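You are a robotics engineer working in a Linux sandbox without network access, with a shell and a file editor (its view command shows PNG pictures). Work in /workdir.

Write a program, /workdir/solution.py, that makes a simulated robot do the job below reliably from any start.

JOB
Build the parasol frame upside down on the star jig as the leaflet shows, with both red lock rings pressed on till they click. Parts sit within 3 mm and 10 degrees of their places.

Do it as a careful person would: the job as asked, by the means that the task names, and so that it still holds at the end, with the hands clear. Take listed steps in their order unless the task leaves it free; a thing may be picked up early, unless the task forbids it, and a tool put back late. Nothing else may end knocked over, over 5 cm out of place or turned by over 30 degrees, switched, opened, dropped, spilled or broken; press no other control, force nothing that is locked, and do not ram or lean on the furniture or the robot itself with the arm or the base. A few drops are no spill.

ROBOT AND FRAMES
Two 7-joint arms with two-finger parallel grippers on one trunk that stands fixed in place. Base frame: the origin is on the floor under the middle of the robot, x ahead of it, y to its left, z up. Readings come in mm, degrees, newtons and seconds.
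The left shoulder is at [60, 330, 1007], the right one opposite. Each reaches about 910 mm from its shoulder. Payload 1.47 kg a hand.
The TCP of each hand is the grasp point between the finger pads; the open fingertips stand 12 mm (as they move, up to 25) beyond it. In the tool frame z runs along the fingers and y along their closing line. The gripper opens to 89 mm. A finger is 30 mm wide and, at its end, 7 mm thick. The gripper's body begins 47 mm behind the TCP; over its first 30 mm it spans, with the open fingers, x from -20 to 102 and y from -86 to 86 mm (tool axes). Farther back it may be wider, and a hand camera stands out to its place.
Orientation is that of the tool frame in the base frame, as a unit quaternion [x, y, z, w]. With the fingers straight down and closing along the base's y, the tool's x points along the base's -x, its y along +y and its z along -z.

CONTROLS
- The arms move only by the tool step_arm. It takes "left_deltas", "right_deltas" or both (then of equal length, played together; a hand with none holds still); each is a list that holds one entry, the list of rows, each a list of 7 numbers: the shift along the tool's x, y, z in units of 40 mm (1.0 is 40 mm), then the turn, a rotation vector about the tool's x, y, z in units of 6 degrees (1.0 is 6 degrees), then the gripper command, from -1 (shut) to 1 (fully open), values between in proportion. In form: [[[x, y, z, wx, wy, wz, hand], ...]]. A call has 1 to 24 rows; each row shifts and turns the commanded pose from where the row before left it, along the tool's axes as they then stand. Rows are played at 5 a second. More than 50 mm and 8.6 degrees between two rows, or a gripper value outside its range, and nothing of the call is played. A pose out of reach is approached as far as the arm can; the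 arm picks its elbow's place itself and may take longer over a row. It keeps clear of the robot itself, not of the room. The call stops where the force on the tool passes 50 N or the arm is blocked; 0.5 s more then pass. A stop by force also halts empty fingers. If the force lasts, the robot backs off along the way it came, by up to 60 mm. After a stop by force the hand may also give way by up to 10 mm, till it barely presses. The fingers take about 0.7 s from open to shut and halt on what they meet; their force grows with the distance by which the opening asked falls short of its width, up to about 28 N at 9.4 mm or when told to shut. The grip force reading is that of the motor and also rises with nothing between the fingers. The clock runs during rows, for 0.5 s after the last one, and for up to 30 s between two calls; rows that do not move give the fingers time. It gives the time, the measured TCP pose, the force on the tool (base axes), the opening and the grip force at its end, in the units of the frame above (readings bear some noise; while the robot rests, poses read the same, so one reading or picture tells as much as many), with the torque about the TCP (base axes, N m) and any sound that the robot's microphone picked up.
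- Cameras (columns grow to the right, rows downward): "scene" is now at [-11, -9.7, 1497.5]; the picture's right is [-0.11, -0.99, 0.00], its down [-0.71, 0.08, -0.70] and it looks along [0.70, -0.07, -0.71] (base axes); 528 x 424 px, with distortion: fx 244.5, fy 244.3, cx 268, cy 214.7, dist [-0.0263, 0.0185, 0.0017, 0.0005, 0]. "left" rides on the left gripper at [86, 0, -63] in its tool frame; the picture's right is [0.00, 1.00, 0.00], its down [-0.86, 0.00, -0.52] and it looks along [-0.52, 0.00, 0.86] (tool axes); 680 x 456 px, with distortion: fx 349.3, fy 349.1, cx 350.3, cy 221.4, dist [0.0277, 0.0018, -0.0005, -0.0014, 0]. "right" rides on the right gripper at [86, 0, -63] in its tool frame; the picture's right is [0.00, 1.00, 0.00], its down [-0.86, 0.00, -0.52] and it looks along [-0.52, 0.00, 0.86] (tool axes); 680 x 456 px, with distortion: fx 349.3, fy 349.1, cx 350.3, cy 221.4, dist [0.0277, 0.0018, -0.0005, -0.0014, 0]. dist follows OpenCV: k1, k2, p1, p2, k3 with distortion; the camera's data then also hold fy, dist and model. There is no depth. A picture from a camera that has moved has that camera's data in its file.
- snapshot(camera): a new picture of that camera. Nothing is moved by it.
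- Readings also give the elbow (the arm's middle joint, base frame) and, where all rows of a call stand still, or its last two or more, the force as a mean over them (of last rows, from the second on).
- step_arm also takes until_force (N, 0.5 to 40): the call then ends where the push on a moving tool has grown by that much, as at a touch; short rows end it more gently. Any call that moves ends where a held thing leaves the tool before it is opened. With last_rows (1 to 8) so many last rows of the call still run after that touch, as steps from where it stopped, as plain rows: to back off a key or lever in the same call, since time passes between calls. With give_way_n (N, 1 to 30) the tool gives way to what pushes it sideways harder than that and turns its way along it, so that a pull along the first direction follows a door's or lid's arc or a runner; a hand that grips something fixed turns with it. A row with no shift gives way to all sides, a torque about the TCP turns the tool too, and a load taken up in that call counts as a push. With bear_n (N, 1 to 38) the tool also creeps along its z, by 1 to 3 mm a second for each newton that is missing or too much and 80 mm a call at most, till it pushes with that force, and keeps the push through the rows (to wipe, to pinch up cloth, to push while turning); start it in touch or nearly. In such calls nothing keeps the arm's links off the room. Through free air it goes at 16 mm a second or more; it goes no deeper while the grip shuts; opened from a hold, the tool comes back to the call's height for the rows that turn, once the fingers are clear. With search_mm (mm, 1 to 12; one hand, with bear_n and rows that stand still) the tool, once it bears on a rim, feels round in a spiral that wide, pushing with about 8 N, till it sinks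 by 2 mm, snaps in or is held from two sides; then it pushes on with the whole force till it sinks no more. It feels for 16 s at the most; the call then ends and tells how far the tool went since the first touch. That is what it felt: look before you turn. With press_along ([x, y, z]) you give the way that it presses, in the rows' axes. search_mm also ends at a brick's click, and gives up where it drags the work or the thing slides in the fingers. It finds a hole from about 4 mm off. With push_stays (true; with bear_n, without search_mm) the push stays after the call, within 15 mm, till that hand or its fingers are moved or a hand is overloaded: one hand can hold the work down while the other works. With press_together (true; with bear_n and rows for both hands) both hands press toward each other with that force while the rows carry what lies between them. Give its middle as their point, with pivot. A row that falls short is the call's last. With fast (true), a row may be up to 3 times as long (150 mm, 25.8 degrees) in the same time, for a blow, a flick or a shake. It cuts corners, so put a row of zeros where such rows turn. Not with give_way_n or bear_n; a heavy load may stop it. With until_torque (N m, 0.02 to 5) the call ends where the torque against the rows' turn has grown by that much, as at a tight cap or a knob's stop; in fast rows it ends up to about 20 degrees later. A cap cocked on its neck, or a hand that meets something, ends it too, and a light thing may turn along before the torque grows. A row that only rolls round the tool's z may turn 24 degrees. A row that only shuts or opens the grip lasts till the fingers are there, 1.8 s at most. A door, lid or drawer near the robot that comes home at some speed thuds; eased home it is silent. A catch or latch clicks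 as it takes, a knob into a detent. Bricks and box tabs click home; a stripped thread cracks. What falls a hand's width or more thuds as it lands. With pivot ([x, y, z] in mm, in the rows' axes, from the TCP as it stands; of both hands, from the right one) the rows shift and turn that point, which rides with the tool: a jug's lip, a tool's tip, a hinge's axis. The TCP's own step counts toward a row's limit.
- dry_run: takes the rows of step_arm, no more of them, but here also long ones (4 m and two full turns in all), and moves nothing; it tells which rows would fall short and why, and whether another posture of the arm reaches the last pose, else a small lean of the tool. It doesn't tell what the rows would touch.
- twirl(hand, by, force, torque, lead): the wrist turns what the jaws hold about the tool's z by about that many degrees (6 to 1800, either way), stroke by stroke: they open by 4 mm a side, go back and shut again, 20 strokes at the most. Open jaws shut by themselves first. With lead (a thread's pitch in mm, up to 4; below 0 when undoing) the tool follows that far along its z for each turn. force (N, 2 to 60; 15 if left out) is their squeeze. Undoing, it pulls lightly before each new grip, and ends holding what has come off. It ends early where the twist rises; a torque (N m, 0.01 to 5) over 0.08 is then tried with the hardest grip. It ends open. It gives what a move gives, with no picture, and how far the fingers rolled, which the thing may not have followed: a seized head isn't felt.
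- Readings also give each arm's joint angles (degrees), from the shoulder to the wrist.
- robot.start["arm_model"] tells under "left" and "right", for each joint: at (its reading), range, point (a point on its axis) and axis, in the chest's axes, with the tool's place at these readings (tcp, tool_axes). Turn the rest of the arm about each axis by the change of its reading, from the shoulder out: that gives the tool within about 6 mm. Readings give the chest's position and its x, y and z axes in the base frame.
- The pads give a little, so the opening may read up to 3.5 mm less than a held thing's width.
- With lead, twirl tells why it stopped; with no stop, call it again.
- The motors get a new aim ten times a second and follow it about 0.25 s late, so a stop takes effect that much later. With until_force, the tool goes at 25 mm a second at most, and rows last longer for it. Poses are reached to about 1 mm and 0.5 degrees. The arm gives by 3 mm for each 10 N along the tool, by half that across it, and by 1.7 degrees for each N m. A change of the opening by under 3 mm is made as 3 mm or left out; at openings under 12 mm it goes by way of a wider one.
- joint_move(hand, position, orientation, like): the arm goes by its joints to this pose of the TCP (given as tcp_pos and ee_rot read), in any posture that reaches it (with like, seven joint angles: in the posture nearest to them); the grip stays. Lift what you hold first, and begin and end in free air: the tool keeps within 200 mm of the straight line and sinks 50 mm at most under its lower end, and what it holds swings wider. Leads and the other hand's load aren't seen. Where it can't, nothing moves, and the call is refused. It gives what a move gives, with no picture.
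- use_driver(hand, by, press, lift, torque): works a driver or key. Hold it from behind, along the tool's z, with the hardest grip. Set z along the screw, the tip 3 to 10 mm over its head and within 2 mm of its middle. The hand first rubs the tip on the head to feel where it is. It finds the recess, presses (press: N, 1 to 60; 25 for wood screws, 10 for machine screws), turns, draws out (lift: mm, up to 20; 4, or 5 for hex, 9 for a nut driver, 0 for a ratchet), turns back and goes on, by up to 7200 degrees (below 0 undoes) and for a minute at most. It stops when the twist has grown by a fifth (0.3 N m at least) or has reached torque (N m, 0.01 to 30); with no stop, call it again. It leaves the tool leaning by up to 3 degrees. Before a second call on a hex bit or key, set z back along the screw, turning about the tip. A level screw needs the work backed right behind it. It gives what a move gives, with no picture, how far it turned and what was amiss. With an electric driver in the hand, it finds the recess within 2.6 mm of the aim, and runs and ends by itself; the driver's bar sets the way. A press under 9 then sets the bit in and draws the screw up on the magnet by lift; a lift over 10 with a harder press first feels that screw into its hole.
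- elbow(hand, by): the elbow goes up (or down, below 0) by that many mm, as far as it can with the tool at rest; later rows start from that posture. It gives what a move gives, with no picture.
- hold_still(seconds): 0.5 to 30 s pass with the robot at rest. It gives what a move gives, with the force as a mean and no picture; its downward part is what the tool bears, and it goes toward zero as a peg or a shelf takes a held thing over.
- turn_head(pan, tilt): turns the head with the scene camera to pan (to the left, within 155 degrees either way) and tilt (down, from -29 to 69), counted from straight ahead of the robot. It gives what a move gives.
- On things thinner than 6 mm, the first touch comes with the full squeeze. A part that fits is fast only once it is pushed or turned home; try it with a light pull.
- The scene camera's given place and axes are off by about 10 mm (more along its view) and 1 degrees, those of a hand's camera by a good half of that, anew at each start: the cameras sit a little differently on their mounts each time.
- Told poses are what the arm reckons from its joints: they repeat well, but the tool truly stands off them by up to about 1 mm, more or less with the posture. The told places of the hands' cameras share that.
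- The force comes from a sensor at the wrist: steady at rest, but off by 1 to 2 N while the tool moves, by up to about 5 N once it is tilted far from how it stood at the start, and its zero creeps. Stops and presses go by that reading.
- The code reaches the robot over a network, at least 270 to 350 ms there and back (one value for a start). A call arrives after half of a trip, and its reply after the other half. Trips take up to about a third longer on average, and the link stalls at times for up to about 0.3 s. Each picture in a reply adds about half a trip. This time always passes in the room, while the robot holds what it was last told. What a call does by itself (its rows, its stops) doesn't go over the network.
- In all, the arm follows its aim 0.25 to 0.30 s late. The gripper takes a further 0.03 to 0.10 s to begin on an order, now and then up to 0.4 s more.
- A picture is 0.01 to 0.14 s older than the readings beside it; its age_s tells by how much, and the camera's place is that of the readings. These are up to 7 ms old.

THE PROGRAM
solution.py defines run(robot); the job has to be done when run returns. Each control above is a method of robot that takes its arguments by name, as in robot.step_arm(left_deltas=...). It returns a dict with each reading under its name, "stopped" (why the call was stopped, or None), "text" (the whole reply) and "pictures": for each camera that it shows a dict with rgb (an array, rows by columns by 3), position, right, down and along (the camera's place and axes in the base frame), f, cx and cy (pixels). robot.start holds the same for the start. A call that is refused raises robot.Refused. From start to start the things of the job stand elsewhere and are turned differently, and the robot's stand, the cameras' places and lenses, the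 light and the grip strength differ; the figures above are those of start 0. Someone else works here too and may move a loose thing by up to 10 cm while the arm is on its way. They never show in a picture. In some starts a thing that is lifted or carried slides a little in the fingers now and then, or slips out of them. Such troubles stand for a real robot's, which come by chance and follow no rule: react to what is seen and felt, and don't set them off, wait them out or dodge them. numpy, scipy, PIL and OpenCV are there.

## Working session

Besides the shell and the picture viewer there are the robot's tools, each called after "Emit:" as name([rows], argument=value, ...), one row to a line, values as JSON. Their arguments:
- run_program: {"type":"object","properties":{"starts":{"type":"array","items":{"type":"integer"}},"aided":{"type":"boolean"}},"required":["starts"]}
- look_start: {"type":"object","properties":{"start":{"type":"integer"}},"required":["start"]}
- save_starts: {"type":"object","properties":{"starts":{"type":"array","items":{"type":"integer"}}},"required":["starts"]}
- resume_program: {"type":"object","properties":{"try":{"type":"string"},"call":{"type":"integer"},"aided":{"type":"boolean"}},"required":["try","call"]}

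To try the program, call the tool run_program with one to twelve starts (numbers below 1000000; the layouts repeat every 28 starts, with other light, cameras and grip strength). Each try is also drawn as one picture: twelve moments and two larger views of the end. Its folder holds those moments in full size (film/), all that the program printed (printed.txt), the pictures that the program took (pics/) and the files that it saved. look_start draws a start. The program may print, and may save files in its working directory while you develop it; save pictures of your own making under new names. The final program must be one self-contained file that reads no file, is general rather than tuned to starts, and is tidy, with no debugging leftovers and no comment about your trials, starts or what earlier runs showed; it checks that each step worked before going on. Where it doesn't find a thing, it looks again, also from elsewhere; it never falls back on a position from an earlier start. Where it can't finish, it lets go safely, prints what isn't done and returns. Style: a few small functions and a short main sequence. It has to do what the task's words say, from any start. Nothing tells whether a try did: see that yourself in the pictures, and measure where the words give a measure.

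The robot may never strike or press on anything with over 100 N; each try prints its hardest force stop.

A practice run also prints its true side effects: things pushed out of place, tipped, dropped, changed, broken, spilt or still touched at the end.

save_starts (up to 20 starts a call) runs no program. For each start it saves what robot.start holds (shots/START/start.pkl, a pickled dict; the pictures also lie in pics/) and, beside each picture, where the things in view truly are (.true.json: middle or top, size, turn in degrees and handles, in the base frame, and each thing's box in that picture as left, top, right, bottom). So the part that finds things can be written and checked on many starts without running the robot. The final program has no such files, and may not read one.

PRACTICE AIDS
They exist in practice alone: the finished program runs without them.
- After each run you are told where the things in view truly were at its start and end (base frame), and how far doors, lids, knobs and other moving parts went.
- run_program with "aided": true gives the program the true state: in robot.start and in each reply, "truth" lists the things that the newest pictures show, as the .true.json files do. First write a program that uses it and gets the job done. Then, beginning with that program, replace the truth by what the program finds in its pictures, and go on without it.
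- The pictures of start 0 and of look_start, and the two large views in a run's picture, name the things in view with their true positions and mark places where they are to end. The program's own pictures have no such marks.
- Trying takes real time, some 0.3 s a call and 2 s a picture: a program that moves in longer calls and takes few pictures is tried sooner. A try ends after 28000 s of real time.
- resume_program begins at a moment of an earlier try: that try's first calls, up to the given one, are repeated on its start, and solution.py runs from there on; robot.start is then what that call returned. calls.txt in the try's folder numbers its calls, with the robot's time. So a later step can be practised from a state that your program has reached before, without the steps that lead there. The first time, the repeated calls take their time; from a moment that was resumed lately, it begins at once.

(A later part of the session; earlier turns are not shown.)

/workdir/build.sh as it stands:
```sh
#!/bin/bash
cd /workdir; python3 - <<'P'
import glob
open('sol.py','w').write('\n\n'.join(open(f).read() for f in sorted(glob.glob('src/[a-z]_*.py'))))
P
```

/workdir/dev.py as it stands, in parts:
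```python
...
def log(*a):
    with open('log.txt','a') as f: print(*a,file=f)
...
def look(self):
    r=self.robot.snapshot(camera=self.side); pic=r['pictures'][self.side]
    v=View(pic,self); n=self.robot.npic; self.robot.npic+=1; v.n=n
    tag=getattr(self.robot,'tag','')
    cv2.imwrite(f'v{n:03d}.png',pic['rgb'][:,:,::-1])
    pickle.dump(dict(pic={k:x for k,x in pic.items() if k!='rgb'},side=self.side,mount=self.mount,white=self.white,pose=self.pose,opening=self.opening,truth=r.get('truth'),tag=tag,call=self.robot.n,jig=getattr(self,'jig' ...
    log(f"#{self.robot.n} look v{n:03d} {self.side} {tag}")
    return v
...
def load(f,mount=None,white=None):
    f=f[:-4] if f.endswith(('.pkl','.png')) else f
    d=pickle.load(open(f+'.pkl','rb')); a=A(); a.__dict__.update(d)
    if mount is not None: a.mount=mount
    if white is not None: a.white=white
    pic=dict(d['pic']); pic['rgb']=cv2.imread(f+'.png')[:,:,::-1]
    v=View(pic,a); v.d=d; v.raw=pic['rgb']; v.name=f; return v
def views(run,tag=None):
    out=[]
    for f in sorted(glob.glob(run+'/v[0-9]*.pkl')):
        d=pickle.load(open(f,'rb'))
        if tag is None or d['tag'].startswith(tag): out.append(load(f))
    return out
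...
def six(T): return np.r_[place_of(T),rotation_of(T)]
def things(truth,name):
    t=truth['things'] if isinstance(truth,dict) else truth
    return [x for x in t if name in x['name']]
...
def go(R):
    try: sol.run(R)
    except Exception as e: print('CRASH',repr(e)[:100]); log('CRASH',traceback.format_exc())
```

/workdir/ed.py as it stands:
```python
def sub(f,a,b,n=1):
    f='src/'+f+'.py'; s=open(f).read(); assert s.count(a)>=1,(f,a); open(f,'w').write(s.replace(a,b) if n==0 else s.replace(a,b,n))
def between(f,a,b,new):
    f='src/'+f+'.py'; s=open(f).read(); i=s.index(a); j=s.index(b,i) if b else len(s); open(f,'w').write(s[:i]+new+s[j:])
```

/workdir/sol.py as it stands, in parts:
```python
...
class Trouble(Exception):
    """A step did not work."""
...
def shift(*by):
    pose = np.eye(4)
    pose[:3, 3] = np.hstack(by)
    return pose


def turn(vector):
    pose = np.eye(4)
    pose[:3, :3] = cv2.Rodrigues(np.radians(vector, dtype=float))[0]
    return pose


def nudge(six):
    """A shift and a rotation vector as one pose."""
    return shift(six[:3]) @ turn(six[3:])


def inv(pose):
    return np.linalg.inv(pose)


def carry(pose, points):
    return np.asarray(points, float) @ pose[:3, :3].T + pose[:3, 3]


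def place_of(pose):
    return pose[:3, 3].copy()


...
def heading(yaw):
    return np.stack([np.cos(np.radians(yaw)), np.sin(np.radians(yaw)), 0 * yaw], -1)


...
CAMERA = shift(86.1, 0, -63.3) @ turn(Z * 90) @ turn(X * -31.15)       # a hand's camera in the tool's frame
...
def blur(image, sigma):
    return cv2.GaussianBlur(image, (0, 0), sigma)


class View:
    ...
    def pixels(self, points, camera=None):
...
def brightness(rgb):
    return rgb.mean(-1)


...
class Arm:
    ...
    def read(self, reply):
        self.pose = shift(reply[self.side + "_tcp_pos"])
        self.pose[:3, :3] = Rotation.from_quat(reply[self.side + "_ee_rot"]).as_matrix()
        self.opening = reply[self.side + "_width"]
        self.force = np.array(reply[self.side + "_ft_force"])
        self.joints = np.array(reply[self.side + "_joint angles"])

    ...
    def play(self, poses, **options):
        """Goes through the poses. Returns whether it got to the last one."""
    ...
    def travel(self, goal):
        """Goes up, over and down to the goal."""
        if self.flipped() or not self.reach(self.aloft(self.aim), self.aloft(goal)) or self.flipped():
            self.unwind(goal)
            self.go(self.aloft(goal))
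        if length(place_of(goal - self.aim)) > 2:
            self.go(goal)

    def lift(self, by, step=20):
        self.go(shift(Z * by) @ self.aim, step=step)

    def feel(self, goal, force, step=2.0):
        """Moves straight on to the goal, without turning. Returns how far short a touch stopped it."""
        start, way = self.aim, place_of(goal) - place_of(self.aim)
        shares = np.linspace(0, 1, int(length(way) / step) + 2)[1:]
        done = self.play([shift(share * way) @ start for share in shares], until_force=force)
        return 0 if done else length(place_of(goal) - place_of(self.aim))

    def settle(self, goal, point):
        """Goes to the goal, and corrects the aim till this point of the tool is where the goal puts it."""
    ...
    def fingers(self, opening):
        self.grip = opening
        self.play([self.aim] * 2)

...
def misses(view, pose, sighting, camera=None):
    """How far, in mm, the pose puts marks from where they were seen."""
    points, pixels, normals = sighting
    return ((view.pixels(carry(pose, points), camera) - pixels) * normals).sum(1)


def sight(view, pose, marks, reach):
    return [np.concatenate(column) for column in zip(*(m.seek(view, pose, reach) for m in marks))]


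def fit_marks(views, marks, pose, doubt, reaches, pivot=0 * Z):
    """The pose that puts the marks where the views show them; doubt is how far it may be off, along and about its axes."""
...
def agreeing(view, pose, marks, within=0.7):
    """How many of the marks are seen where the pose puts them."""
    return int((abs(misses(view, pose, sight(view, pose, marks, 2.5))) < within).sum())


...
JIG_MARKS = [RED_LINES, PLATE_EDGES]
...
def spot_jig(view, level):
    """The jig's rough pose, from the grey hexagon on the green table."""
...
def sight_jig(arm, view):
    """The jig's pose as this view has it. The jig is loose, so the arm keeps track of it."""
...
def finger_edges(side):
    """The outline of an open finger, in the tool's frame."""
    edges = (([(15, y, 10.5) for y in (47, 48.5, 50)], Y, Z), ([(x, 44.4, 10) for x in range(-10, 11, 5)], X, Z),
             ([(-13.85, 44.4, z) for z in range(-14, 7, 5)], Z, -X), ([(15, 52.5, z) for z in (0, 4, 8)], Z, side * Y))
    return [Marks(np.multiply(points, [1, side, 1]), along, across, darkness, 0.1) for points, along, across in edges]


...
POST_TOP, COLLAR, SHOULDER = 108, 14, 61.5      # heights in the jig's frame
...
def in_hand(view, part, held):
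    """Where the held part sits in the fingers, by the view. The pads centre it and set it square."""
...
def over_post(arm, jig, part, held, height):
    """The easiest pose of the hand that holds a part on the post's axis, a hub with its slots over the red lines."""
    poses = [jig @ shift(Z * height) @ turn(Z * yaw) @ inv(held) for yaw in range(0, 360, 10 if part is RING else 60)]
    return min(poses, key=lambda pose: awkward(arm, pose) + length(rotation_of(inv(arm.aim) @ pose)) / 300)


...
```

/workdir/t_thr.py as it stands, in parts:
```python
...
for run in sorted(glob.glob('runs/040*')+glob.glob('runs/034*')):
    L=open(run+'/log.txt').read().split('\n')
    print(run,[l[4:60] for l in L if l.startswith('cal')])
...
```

View /workdir/pics/a.png

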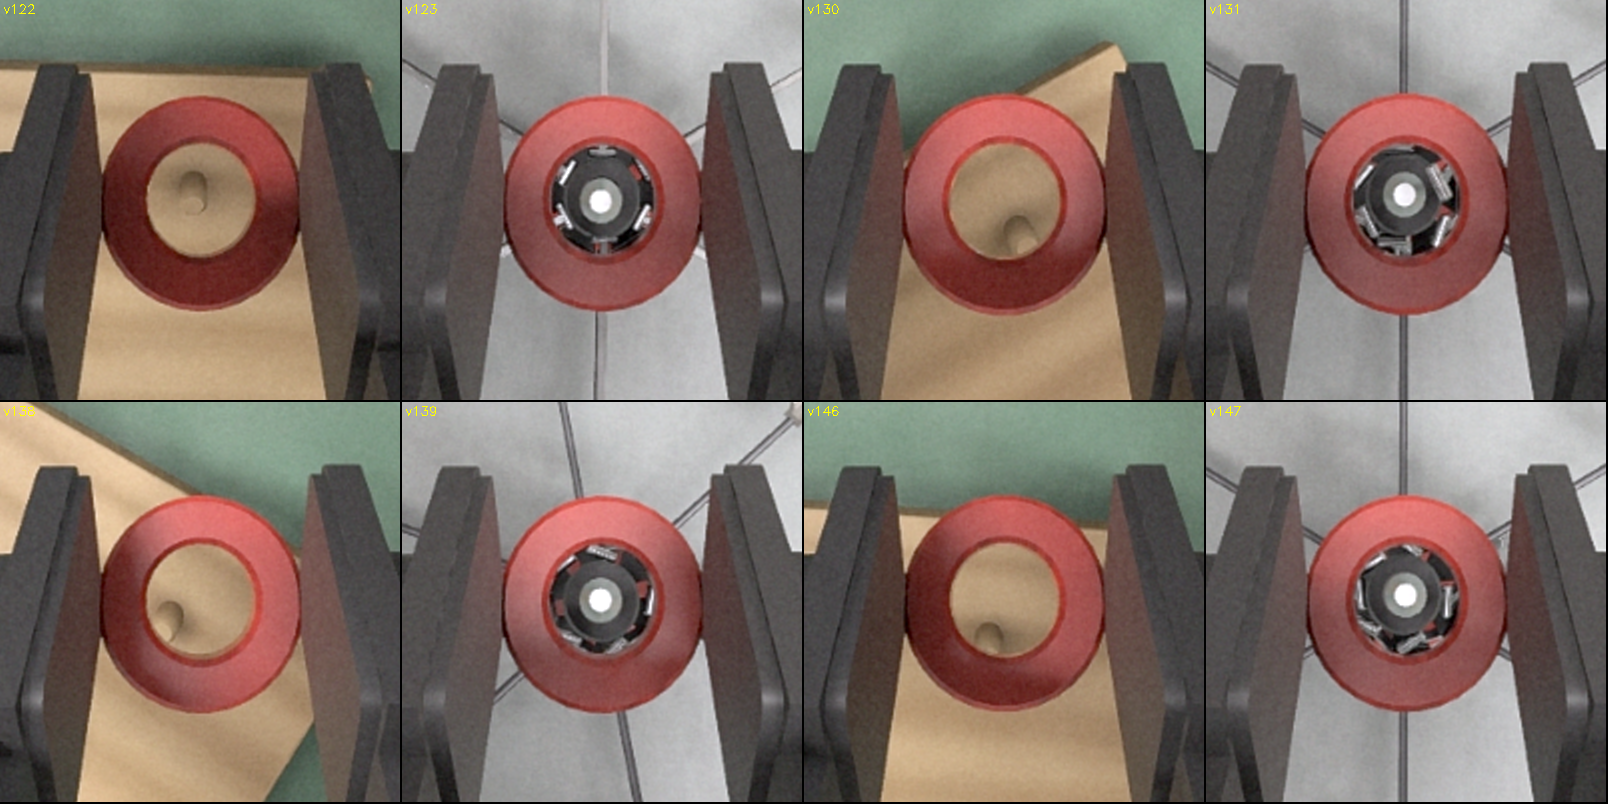

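```bash
cd /workdir && python3 - <<'E'
from ed import *
between('c_take',"def thread(","def bring_round",'''def slide_down(arm, way):
    """Lowers the held part along the post. Returns how far short it has stayed.

    Where it catches, the hand gives way and goes on from there; where that gains nothing, it feels about in a spiral.
    """
    deepest, floor, stalls = arm.aim, arm.aim[2, 3] - way, 0
    for _ in range(24):
        short = arm.feel(shift(Z * (floor - arm.aim[2, 3])) @ arm.aim, min(6 + stalls, 10), step=2)
        log('thread', stalls, short, place_of(arm.pose), arm.force)
        if short < 7.5:
            break
        if arm.pose[2, 3] < deepest[2, 3] - 0.7:
            deepest, stalls = shift(0.2 * arm.force * [1, 1, 0]) @ arm.pose, 0
            arm.play([deepest])
        else:
            stalls += 1
            arm.go(shift(2 * Z + (0.8 + stalls / 5) * heading(137.5 * stalls)) @ deepest, step=5)
    return short


def thread(arm, part, held, height):
    """Slides the held part down the post to this height and lets go. What is on the post is not drawn off again."""
    arm.robot.tag = "inhand " + part.name  # dev
    held = in_hand(arm.look(), part, held)
    arm.travel(over_post(arm, arm.jig, part, held, POST_TOP + 12))
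    view = arm.look()
    jig, held = sight_jig(arm, view), in_hand(view, part, held)
    arm.settle(over_post(arm, jig, part, held, POST_TOP + 6), place_of(held))
    if slide_down(arm, POST_TOP + 9 - height) > POST_TOP - 7 - height:
        raise Trouble("it does not go onto the post")
    arm.fingers(part.girth + 10)
    arm.lift(30)


''')
between('a_base',"def fit_mount(","def calibrate",'''FINGERS = finger_edges(-1) + finger_edges(1)


def spot_fingers(views):
    """Roughly how far the camera is off its place, by where the dark fingers stand in all of the views."""
    light = blur(np.max([brightness(view.rgb) for view in views], 0).clip(0, 0.5), 3)
    offsets = np.array(list(itertools.product(range(-18, 19, 2), repeat=3)), float)
    points, across = (np.concatenate(column) for column in zip(*((marks.points, marks.across) for marks in FINGERS)))
    spots = [views[0].pixels(points + side * across - carry(CAMERA, offsets)[:, None] + place_of(CAMERA), CAMERA) for side in (1, -1)]
    outside, inside = (cv2.remap(light, pixels.astype(np.float32), None, cv2.INTER_LINEAR, borderMode=cv2.BORDER_REPLICATE) for pixels in spots)
    return offsets[(outside - inside).sum(1).argmax()]


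def fit_mount(views, jig):
    """How the camera sits on the hand and how the jig lies, so that the jig and the fingers are where the views show them."""
    def errors(x):
        return np.concatenate([misses(view, pose, sighting, view.told @ nudge(x[:6])) for view, *sightings in seen
                               for pose, sighting in zip((jig @ nudge(x[6:]), view.tool), sightings)] + [0.3 * x / doubt])

    x, doubt = np.r_[spot_fingers(views), np.zeros(9)], np.array([5, 5, 8, 1, 1, 1, 20, 20, 10, 0.1, 0.1, 5])
    log('fingers', x[:3])
    for reach in (24, 12, 5, 2):
        for view in views:
            view.camera = view.told @ nudge(x[:6])
        seen = [(view, sight(view, jig @ nudge(x[6:]), JIG_MARKS, reach), sight(view, view.tool, FINGERS, min(reach, 3))) for view in views]
        x = least_squares(errors, x, loss="soft_l1" if reach > 5 else "cauchy", f_scale=0.4, max_nfev=30).x
    jig = jig @ nudge(x[6:])
    log('cal', x[:6], sum(agreeing(view, jig, JIG_MARKS) for view in views), sum(agreeing(view, view.tool, FINGERS) for view in views), place_of(jig))
    if sum(agreeing(view, jig, JIG_MARKS) for view in views) < 300 or sum(agreeing(view, view.tool, FINGERS) for view in views) < 0:
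        raise Trouble("the jig's lines or the fingers are not seen well enough")
    return nudge(x[:6]), jig


''')
E
./build.sh; cat > t_cal3.py <<'E'
from dev import *
out=[]; sol.log=lambda *x: out.append(x)
for run in sorted(sum((glob.glob('runs/'+r+'*') for r in sys.argv[1:]),[])):
    fs=sorted(glob.glob(run+'/v[0-9]*.pkl')); D=[pickle.load(open(f,'rb')) for f in fs]
    for i,d in enumerate(D[:-1]):
        if d['tag']=='cal' and D[i+1]['tag']!='cal' and D[i-4]['tag']=='over':
            vs=[load(f,np.eye(4),D[i+1]['white']) for f in fs[i-3:i+1]]
            for v in vs: v.free[:]=1
            jig=spot_jig(load(fs[i-4]),745); out.clear(); t=time.time()
            try: m,j=fit_mount(vs,jig)
            except Trouble as e: print(e); continue
            tj=things(d['truth'],'jig')[0]['centre'] if d['truth'] else [0,0,0]
            print(run[5:],d['side'][0],out[0][1],'new',six(m).round(1),'d',(six(m)-six(D[i+1]['mount']))[:3].round(1),out[1][2:4],(place_of(j)-[*tj[:2],745.8]).round(1),f"{time.time()-t:.1f}s")
E
python3 t_cal3.py 040 034 031 028 026 025
```

```text
025_start0 l [4. 0. 0.] new [ 2.  -0.4  0.1 -0.3  0.7  0.3] d [-0.3  0.1 -0.1] (740, 119) [-0.1  0.3 -0. ] 0.5s
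025_start0 r [ 6.  0. 12.] new [ 4.5 -0.1 13.  -0.4  0.5  0.1] d [ 0.  -0.1 -0. ] (690, 108) [ 1.  -0.1  0.8] 0.4s
025_start10 l [ 2. -2. -8.] new [ 2.5 -2.5 -7.6 -0.5 -0.1 -0.2] d [ 0.9 -0.4  0.2] (705, 122) [ 0.9 -0.9  1.1] 0.5s
025_start10 r [ 2. -2. 10.] new [ 2.9 -2.   9.9 -0.1 -0.1  0.4] d [ 0.4 -0.2  0.2] (717, 107) [0.2 0.1 0.3] 0.5s
026_start1 l [2. 4. 2.] new [ 1.7  4.2  2.1 -0.2  0.5  0. ] d [-0.6 -0.2  0.1] (735, 121) [ 0.2  0.1 -0.4] 0.4s
026_start1 r [-2. -4.  0.] new [-2.8 -3.9 -1.2  0.5  0.1 -0.7] d [-0.2 -0.2 -0. ] (693, 114) [0.7 0.9 0.3] 0.4s
026_start1 r [-2. -6. -2.] new [-2.8 -4.  -1.4  0.5  0.1 -0.7] d [-0.1 -0.2 -0.3] (704, 116) [0.1 1.  0.4] 0.4s
026_start1 r [-2. -4.  0.] new [-2.7 -3.9 -1.1  0.5  0.1 -0.7] d [-0.1 -0.3 -0.2] (708, 115) [0.9 0.4 0.2] 0.5s
026_start1 r [-2. -4.  0.] new [-2.8 -3.9 -1.2  0.5  0.1 -0.7] d [-0.3 -0.1 -0.1] (700, 115) [1.  0.5 0.4] 0.5s
026_start1 r [-2. -4.  0.] new [-2.7 -3.9 -1.3  0.5  0.1 -0.7] d [-0.2 -0.4  0.1] (678, 116) [0.6 0.4 0.4] 0.4s
026_start11 l [-2. -2.  6.] new [-1.1 -1.8  5.4  0.5 -0.3  0.4] d [-0.4 -0.4  0.1] (753, 104) [ 0.1 -0.3  0.6] 0.5s
026_start11 r [-4.  2. -8.] new [-2.9  0.4 -8.  -0.5 -0.1  0.3] d [-0.1 -0.2  0. ] (703, 122) [-0.1  0.2  0.7] 0.5s
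026_start12 l [ 0.  6. 12.] new [ 0.1  6.2 11.3 -0.1  0.1 -0.2] d [ 0.4  0.3 -0.1] (746, 116) [-0.4  0.1  0.4] 0.5s
026_start13 l [2. 6. 4.] new [ 1.   6.5  4.6 -0.   0.4  0. ] d [-0.2 -0.3  0. ] (750, 124) [ 0.2 -0.3  0. ] 0.5s
026_start13 r [-4. -4. -2.] new [-4.1 -2.6 -2.6  0.5 -0.3 -0.5] d [-0.  -0.3  0. ] (714, 117) [ 0.7 -0.9  0.7] 0.5s
026_start14 l [-6. -2. -8.] new [-5.8 -1.2 -7.1 -0.  -0.1  0.3] d [ 1.4 -0.1 -0.1] (636, 123) [0.2 0.6 0.2] 0.5s
026_start14 r [0. 0. 8.] new [ 0.4  0.1  8.6 -0.2  0.3  0.6] d [ 0.3 -0.   0. ] (730, 113) [ 0.1 -0.5  0.7] 0.4s
026_start15 l [-4. -4. -2.] new [-4.3 -4.1 -2.  -0.3 -0.1  0.2] d [-0.3  0.1 -0.1] (756, 112) [0.1 0.8 0.7] 0.5s
026_start3 l [ 0. -2. -2.] new [ 1.  -1.  -2.4  0.5 -0.1  0. ] d [ 0.3 -0.   0.1] (755, 112) [-0.6  0.3  0.4] 0.5s
026_start4 l [  0.   6. -14.] new [  0.6   4.8 -14.6  -0.4  -0.    0.2] d [0.4 0.1 0. ] (742, 118) [-0.1  0.5  0.1] 0.5s
026_start5 l [ 2.  0. -4.] new [-0.8  0.1 -3.4  0.   0.9 -0.7] d [-0.2 -0.1 -0.2] (710, 67) [ 1.  -1.4 -1.2] 0.6s
026_start5 l [ 2.  0. -4.] new [ 0.7  1.  -4.7 -0.   0.6 -0.2] d [-0.1 -0.3 -0. ] (730, 109) [ 0.9 -0.7  0.2] 0.5s
026_start5 r [ 0. -4. -6.] new [-1.  -2.9 -5.1  0.1  0.4 -0. ] d [-0.1 -0.4 -0.1] (703, 101) [0.  0.4 0.4] 0.4s
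026_start7 l [ 4.  2. -2.] new [ 3.   3.3 -1.2 -0.   0.3  0.1] d [0.2 0.2 0.1] (742, 118) [-0.4 -0.5  0.6] 0.4s
026_start8 l [-2. -2. -2.] new [-1.9 -2.3 -1.3 -0.2  0.3 -0.2] d [ 0.4 -0.2  0. ] (746, 114) [-0.8 -0.6  0.4] 0.4s
026_start9 l [-10.   2.   0.] new [-9.4  1.4  1.4 -1.1 -0.2 -0.3] d [-0.6 -0.2  0.2] (739, 125) [0.3 1.1 0.4] 0.4s
028_start1 l [2. 4. 2.] new [ 1.7  4.1  2.1 -0.2  0.5  0.1] d [-0.8 -0.2  0. ] (734, 121) [ 0.1  0.2 -0.5] 0.4s
028_start1 r [-2. -4.  0.] new [-2.6 -3.9 -1.1  0.5  0.1 -0.7] d [-0.3 -0.3 -0.1] (692, 112) [0.8 0.8 0.4] 0.4s
028_start12 l [ 0.  6. 12.] new [ 0.   6.2 11.  -0.1  0.1 -0.2] d [0.4 0.2 0.1] (739, 116) [-0.3  0.4  0.5] 0.4s
028_start12 r [ 0. -6.  0.] new [-0.2 -5.6  1.3 -0.3  0.2  0. ] d [ 0.   0.3 -0.2] (744, 106) [-0.6  0.1  0.6] 0.4s
028_start3 l [ 0. -2. -2.] new [ 0.9 -1.  -2.3  0.4 -0.  -0. ] d [0.4 0.1 0. ] (755, 112) [-0.7  0.3  0.3] 0.4s
028_start3 r [-6.  0.  2.] new [-5.  -1.2  2.3 -0.3 -0.1  0.3] d [-0.2 -0.1 -0.1] (723, 114) [0.  0.2 0.9] 0.4s
028_start4 l [  0.   6. -14.] new [  0.8   4.8 -14.5  -0.4  -0.1   0.2] d [ 0.2 -0.  -0. ] (750, 117) [-0.2  0.4  0. ] 0.4s
028_start4 r [ 2.  4. -6.] new [ 1.7  4.8 -6.3  0.3 -0.3 -0.2] d [ 0.1  0.2 -0.2] (664, 123) [ 0.3  0.7 -0.4] 0.4s
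028_start7 l [ 4.  2. -2.] new [ 2.9  3.3 -1.4 -0.   0.4  0.1] d [0.  0.1 0.1] (747, 117) [-0.6 -0.5  1.1] 0.4s
028_start7 r [4. 0. 0.] new [ 2.7  0.  -1.4  0.2  0.6  0. ] d [-0.1 -0.2  0.1] (699, 120) [-0.3  0.1  0.5] 0.4s
028_start8 l [-2. -2. -2.] new [-2.  -2.3 -1.2 -0.2  0.3 -0.3] d [ 0.1 -0.2  0.1] (746, 113) [-0.9 -0.7  0.4] 0.4s
028_start8 r [0. 4. 4.] new [-1.2  2.3  3.7 -0.8  0.7 -0.2] d [ 0.1  0.1 -0.1] (717, 118) [-0.1 -0.2  0.5] 0.4s
031_start12 l [ 0.  6. 12.] new [ 0.   6.2 11.1 -0.1  0.1 -0.2] d [0.3 0.1 0.1] (746, 116) [-0.2  0.3  0.5] 0.4s
031_start12 r [ 0. -6.  0.] new [-0.2 -5.7  1.2 -0.3  0.2  0. ] d [-0.3  0.1 -0.1] (739, 107) [-0.7  0.2  0.7] 0.4s
031_start3 l [ 0. -2. -2.] new [ 1.  -1.  -2.4  0.5 -0.1  0. ] d [0.6 0.1 0.1] (754, 112) [-0.6  0.3  0.4] 0.4s
031_start3 r [-6.  0.  2.] new [-5.  -1.1  2.4 -0.3 -0.2  0.2] d [-0.1  0.1 -0.1] (722, 115) [-0.   0.2  0.9] 0.4s
031_start4 l [  0.   6. -14.] new [  0.6   4.8 -14.6  -0.4  -0.    0.2] d [0.2 0.1 0. ] (744, 117) [-0.1  0.5  0.2] 0.4s
031_start4 r [ 2.  4. -6.] new [ 1.8  4.8 -6.5  0.3 -0.3 -0.2] d [ 0.1 -0.  -0.2] (665, 123) [ 0.2  0.7 -0. ] 0.4s
031_start9 l [-10.   2.   0.] new [-9.3  1.4  1.5 -1.1 -0.2 -0.3] d [-0.4 -0.2  0. ] (744, 124) [0.4 1.1 0.4] 0.4s
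034_start18 l [ 2. -6.  2.] new [ 0.9 -5.7  2.1  0.2  0.3  0.2] d [-0. -0. -0.] (757, 108) [0.7 0.2 0.4] 0.4s
034_start18 r [ 6. -6.  6.] new [ 5.5 -5.3  6.2 -0.1  0.8  0.5] d [-0.  0.  0.] (685, 107) [0.2 0.1 0.7] 0.4s
034_start23 l [ 6.  4. -6.] new [ 6.4  3.9 -6.1 -0.4  0.1 -0. ] d [0. 0. 0.] (723, 125) [-1.1 -1.   0.5] 0.4s
034_start23 r [-6. -2.  8.] new [-5.8 -1.   8.6 -0.1 -0.   0.7] d [0. 0. 0.] (691, 109) [-0.3 -0.4  0.6] 0.4s
034_start27 l [ 0.  0. -8.] new [-0.6 -0.7 -7.9 -0.2  0.4  0.2] d [ 0. -0. -0.] (635, 123) [-0.2  0.6  0.1] 0.4s
034_start27 r [ 0. -2. -4.] new [-1.3 -2.1 -4.7 -0.3  0.4 -0.2] d [-0.  0. -0.] (631, 123) [-0.3 -0.7 -0.8] 0.4s
034_start9 l [-10.   2.   0.] new [-9.4  1.4  1.4 -1.1 -0.2 -0.3] d [0. 0. 0.] (741, 125) [0.4 1.1 0.4] 0.4s
034_start9 r [ 4. -2.  4.] new [ 4.5 -2.2  3.5 -0.3 -0.2  0.2] d [ 0. -0. -0.] (718, 115) [-0.2  0.9  0.8] 0.4s
040_start30 l [ 0. -8.  6.] new [ 0.5 -7.1  4.9  0.8 -0.3  0.5] d [0. 0. 0.] (762, 99) [ 0.5 -0.2  0.2] 0.4s
040_start30 r [-8.  6. -8.] new [-7.   7.7 -6.9 -0.4 -0.2 -0.3] d [ 0. -0.  0.] (694, 63) [ 0.3 -0.4  0.3] 0.6s
040_start35 l [2. 4. 4.] new [ 3.8  3.7  4.6 -0.3 -0.3  0.2] d [ 0.  0. -0.] (742, 116) [2.2 0.4 0.9] 0.4s
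040_start35 r [ 0.  4. 10.] new [-0.1  4.3  9.   0.   0.2  0.4] d [ 0. -0.  0.] (674, 114) [-0.2  0.3 -0.1] 0.5s
040_start44 l [-2. -4.  0.] new [-3.2 -4.8 -1.2 -0.3  0.3  0.4] d [-0.  0. -0.] (687, 113) [-0.1  0.3  1.5] 0.5s
040_start44 r [4. 4. 0.] new [ 4.7  5.7 -1.2  0.2 -0.1 -0. ] d [-0. -0.  0.] (697, 64) [-1.  -0.7  1.7] 0.8s
040_start45 l [  0.   6. -14.] new [ -1.4   6.5 -14.1  -0.4   0.1  -0.2] d [ 0.  0. -0.] (749, 124) [-0.4  0.1  0.1] 0.4s
040_start45 r [-2.  0.  0.] new [-2.9  0.6  0.3 -0.1  0.  -0.2] d [-0.  0.  0.] (673, 123) [ 1.7 -0.7  0. ] 0.4s
040_start51 l [-4.  2. 10.] new [-4.4  1.   9.2 -0.  -0.1  0.3] d [-0. -0. -0.] (638, 116) [-0.9 -0.1 -0.4] 0.5s
040_start51 r [ 4.  0. -6.] new [ 4.5 -1.1 -6.5 -0.3  0.3  0.2] d [-0. -0. -0.] (590, 125) [ 0.2 -0.8 -1.8] 0.5s
040_start53 l [-4.  8.  2.] new [-1.1 11.4  2.2 -0.7 -0.4  0.4] d [0. 0. 0.] (685, 23) [-1.1  0.5  0.6] 0.6s
```

```bash
cd /workdir && cat > t_cal4.py <<'E'
from dev import *
sol.log=lambda *x: 0
for run,side in (('040_start53','left'),('040_start30','right'),('040_start44','right'),('040_start45','left'),('040_start35','left')):
    fs=sorted(glob.glob('runs/'+run+'/v[0-9]*.pkl')); D=[pickle.load(open(f,'rb')) for f in fs]
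    for i,d in enumerate(D[:-1]):
        if d['tag']=='cal' and D[i+1]['tag']!='cal' and d['side']==side:
            vs=[load(f,np.eye(4),D[i+1]['white']) for f in fs[i-3:i+1]]
            for v in vs: v.free[:]=1
            x=np.r_[spot_fingers(vs),0,0,0]; rot=six(D[i+1]['mount'])[3:]; x[3:]=rot
            for reach in (3,2,2):
                for v in vs: v.camera=v.told@nudge(x)
                seen=[(v,sight(v,v.tool,FINGERS,reach)) for v in vs]
                x=least_squares(lambda x: np.concatenate([misses(v,v.tool,s,v.told@nudge(x)) for v,s in seen]+[(x[3:]-rot)*[9,9,1]]),x,loss='cauchy',f_scale=.3).x
            for v in vs: v.camera=v.told@nudge(x)
            print(run,'fingers only',x,[agreeing(v,v.tool,FINGERS) for v in vs],'joint',six(D[i+1]['mount']))
            tj=things(d['truth'],'jig')[0]; J=shift(tj['centre'][:2],745.8)@turn(Z*tj['yaw'])
            L=open('runs/'+run+'/log.txt').read().split('\n')
            for v in vs:
                j=fit_marks([v],JIG_MARKS,J,[9,9,9,3,3,3],(9,4,2)); k=[n for n,l in enumerate(L) if 'look '+v.name[-4:] in l][0]
                print('   ',six(inv(J)@j),agreeing(v,j,JIG_MARKS),'age',v.d['pic'].get('age_s'),L[k-1].split()[1:4],L[k-1][L[k-1].find(' j '):][:45])
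E
python3 t_cal4.py
```

```text
040_start53 fingers only [-2.36  6.63  2.4  -0.67 -0.39  0.2 ] [32, 32, 28, 32] joint [-1.06 11.36  2.2  -0.67 -0.4   0.39]
    [ 3.85 -0.67 -1.8   0.14 -0.05 -0.15] 191 age 0.055 ['step_arm', 'left', 'n=15']  j [39, 28, -2, 89, 0, 51, -69]  
    [ 1.19  3.32  2.17 -0.01  0.43  0.21] 165 age 0.031 ['step_arm', 'left', 'n=5']  j [35, 25, -2, 141, 1, -41, -10]  
    [ 0.82  3.14 -1.35 -0.    0.24 -0.19] 186 age 0.052 ['step_arm', 'left', 'n=14']  j [34, 47, -5, 54, 4, 71, -2]  
    [-3.75  1.46 -1.84 -0.36  0.23 -0.22] 192 age 0.052 ['step_arm', 'left', 'n=15']  j [43, 30, -21, 89, 14, 52, 61]  
040_start30 fingers only [-6.81  6.41 -6.71 -0.38 -0.18 -0.32] [32, 32, 31, 32] joint [-7.02  7.7  -6.9  -0.38 -0.18 -0.28]
    [ 1.16  1.15 -0.54 -0.18 -0.02  0.09] 190 age 0.05 ['step_arm', 'right', 'n=16']  j [17, 39, 12, 72, -8, 58, 74]  
    [ 0.21  1.74  0.96 -0.2  -0.28 -0.04] 168 age 0.039 ['step_arm', 'right', 'n=5']  j [49, 32, -25, 130, -17, -37, 33]  
    [-0.08  1.14 -0.66 -0.12 -0.2   0.03] 153 age 0.024 ['step_arm', 'right', 'n=13']  j [14, 46, 28, 62, -24, 61, 10]  
    [-0.78  0.33 -0.7   0.07 -0.17 -0.02] 184 age 0.04 ['step_arm', 'right', 'n=15']  j [10, 46, 42, 71, -34, 63, -53]  
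040_start44 fingers only [ 4.82  5.11  0.1   0.25 -0.09  0.15] [31, 32, 29, 32] joint [ 4.71  5.69 -1.18  0.25 -0.09 -0.02]
    [ 0.55 -1.08  0.12 -0.29 -0.11  0.1 ] 190 age 0.048 ['step_arm', 'right', 'n=17']  j [37, 16, -24, 108, 11, 46, 61]  
    [-0.16 -0.15  1.14 -0.19 -0.26 -0.05] 154 age 0.047 ['step_arm', 'right', 'n=5']  j [-71, -43, 98, 144, 148, 33, -102]  
    [ 0.78 -0.86 -0.26 -0.17 -0.33  0.06] 185 age 0.041 ['step_arm', 'right', 'n=5']  j [21, 28, 1, 85, 0, 59, 0]  
    [ 1.   -0.58  0.13 -0.   -0.2  -0.01] 189 age 0.022 ['step_arm', 'right', 'n=15']  j [15, 15, 14, 109, -7, 45, -64]  
040_start45 fingers only [ -1.31   6.29 -14.09  -0.39   0.13  -0.16] [32, 32, 29, 31] joint [ -1.36   6.54 -14.05  -0.39   0.13  -0.18]
    [ 0.3  -0.58  0.27 -0.08  0.18  0.12] 193 age 0.021 ['step_arm', 'left', 'n=15']  j [16, 38, 28, 78, -22, 57, -58]  
    [ 0.44 -0.2   0.41 -0.36  0.12  0.06] 175 age 0.03 ['step_arm', 'left', 'n=5']  j [59, 33, -35, 134, -18, -40, 18]  
    [-0.13 -0.17 -0.18 -0.23  0.01  0.09] 189 age 0.033 ['step_arm', 'left', 'n=14']  j [17, 50, 26, 53, -21, 69, 8]  
    [-0.27 -0.16 -0.1  -0.07 -0.14  0.02] 192 age 0.017 ['step_arm', 'left', 'n=15']  j [15, 36, 13, 78, -8, 55, 74]  
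040_start35 fingers only [ 3.67  3.75  4.46 -0.25 -0.33  0.1 ] [29, 32, 24, 31] joint [ 3.76  3.75  4.6  -0.25 -0.33  0.16]
    [-0.11  2.18  1.27  0.16 -0.06  0.24] 192 age 0.042 ['step_arm', 'left', 'n=16']  j [42, 32, -2, 82, 0, 53, -69]  
    [-0.79  2.03  1.51 -0.02  0.04  0.27] 172 age 0.027 ['step_arm', 'left', 'n=5']  j [32, 27, 5, 137, 4, -39, -14]  
    [-0.27  2.03  1.04  0.13  0.02  0.23] 190 age 0.042 ['step_arm', 'left', 'n=14']  j [43, 45, -14, 60, 11, 65, -4]  
    [-0.42  2.22  0.66  0.07  0.04  0.17] 196 age 0.038 ['step_arm', 'left', 'n=15']  j [48, 35, -26, 81, 20, 56, 58]  
```

```bash
cd /workdir && cat > t_cal5.py <<'E'
from dev import *
sol.log=lambda *x: 0
for run,side in (('040_start53','left'),('040_start30','right'),('040_start44','right'),('040_start45','left')):
    fs=sorted(glob.glob('runs/'+run+'/v[0-9]*.pkl')); D=[pickle.load(open(f,'rb')) for f in fs]
    for i,d in enumerate(D[:-1]):
        if d['tag']=='cal' and D[i+1]['tag']!='cal' and d['side']==side:
            views=vs=[load(f,np.eye(4),D[i+1]['white']) for f in fs[i-3:i+1]]
            for v in vs: v.free[:]=1
            tj=things(d['truth'],'jig')[0]; jig=shift(tj['centre'][:2],745.8)@turn(Z*tj['yaw'])
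            print(run,{k:np.round(d['pic'][k],3) for k in('f','fy','cx','cy','dist')})
            for w in (0,1,5):
                def errors(x):
                    return np.concatenate([k*misses(view, pose, sighting, view.told @ nudge(x[:6])) for view, *sightings in seen
                               for pose, sighting,k in zip((jig @ nudge(x[6:]), view.tool), sightings,(1,w))] + [0.3 * x / doubt])
                x, doubt = np.r_[spot_fingers(views), np.zeros(9)], np.array([5, 5, 8, 1, 1, 1, 20, 20, 10, 0.1, 0.1, 5])
                for reach in (24,12,5,2,2):
                    for view in views: view.camera = view.told @ nudge(x[:6])
                    seen = [(view, sight(view, jig @ nudge(x[6:]), JIG_MARKS, reach), sight(view, view.tool, FINGERS, min(reach, 3))) for view in views]
                    x = least_squares(errors, x, loss="soft_l1", f_scale=0.4, max_nfev=30).x
                for view in views: view.camera = view.told @ nudge(x[:6])
                J=jig@nudge(x[6:])
                print('  ',w,x,[agreeing(v,v.tool,FINGERS) for v in vs],[agreeing(v,J,JIG_MARKS) for v in vs])
E
python3 t_cal5.py
```

```text
040_start53 {'f': np.float64(349.3), 'fy': np.float64(349.1), 'cx': np.float64(350.3), 'cy': np.float64(221.4), 'dist': array([ 0.03,  0.  , -0.  , -0.  ,  0.  ])}
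   0 [-1.93 11.58  2.22 -0.61 -0.22  0.09 -0.45 -1.1   0.5  -0.12  0.05  0.05] [6, 1, 5, 2] [191, 136, 186, 192]
   1 [-2.11  9.95  2.36 -0.91 -0.16 -0.16 -0.29 -1.06  0.53 -0.24  0.11  0.31] [10, 8, 7, 10] [185, 132, 186, 189]
   5 [-3.32  4.77  3.16 -1.82  0.03  0.09 -0.34 -0.94  0.07 -0.34  0.28  0.08] [32, 32, 28, 32] [127, 57, 159, 125]
040_start30 {'f': np.float64(349.3), 'fy': np.float64(349.1), 'cx': np.float64(350.3), 'cy': np.float64(221.4), 'dist': array([ 0.03,  0.  , -0.  , -0.  ,  0.  ])}
   0 [-6.9   8.85 -7.02 -0.18 -0.2  -0.22  0.41  0.23  0.25 -0.01 -0.03 -0.11] [7, 9, 9, 9] [190, 163, 153, 184]
   1 [-6.77  6.61 -6.8  -0.58 -0.22 -0.33  0.4   0.37  0.29 -0.13 -0.13  0.03] [32, 31, 31, 32] [190, 163, 152, 183]
   5 [-6.7   5.87 -6.55 -0.69 -0.23 -0.31  0.38  0.43  0.16 -0.16 -0.14  0.01] [32, 32, 31, 32] [187, 132, 143, 178]
040_start44 {'f': np.float64(349.3), 'fy': np.float64(349.1), 'cx': np.float64(350.3), 'cy': np.float64(221.4), 'dist': array([ 0.03,  0.  , -0.  , -0.  ,  0.  ])}
   0 [ 6.    6.14 -1.51  0.31 -0.33  0.11  0.76 -1.08  1.88 -0.11 -0.04  0.  ] [10, 12, 11, 11] [190, 146, 185, 189]
   1 [ 5.22  5.38 -0.92  0.2  -0.2   0.19  0.65 -0.93  1.55 -0.14 -0.08 -0.05] [27, 27, 24, 27] [181, 150, 182, 189]
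   5 [ 4.98  5.06  0.04  0.21 -0.15  0.18  0.56 -0.75  0.86 -0.08 -0.07 -0.04] [31, 32, 29, 32] [174, 88, 168, 177]
040_start45 {'f': np.float64(349.3), 'fy': np.float64(349.1), 'cx': np.float64(350.3), 'cy': np.float64(221.4), 'dist': array([ 0.03,  0.  , -0.  , -0.  ,  0.  ])}
   0 [ -1.51   7.82 -14.01  -0.16   0.15  -0.13  -0.11  -0.41   0.03  -0.04  -0.02   0.03] [18, 19, 17, 17] [193, 175, 189, 192]
   1 [ -1.34   6.57 -14.03  -0.39   0.13  -0.17  -0.07  -0.39   0.15  -0.12   0.03   0.07] [32, 32, 29, 31] [193, 175, 189, 192]
   5 [ -1.28   6.18 -14.05  -0.46   0.12  -0.16  -0.06  -0.38   0.18  -0.15   0.05   0.06] [32, 32, 29, 31] [193, 175, 189, 192]
```

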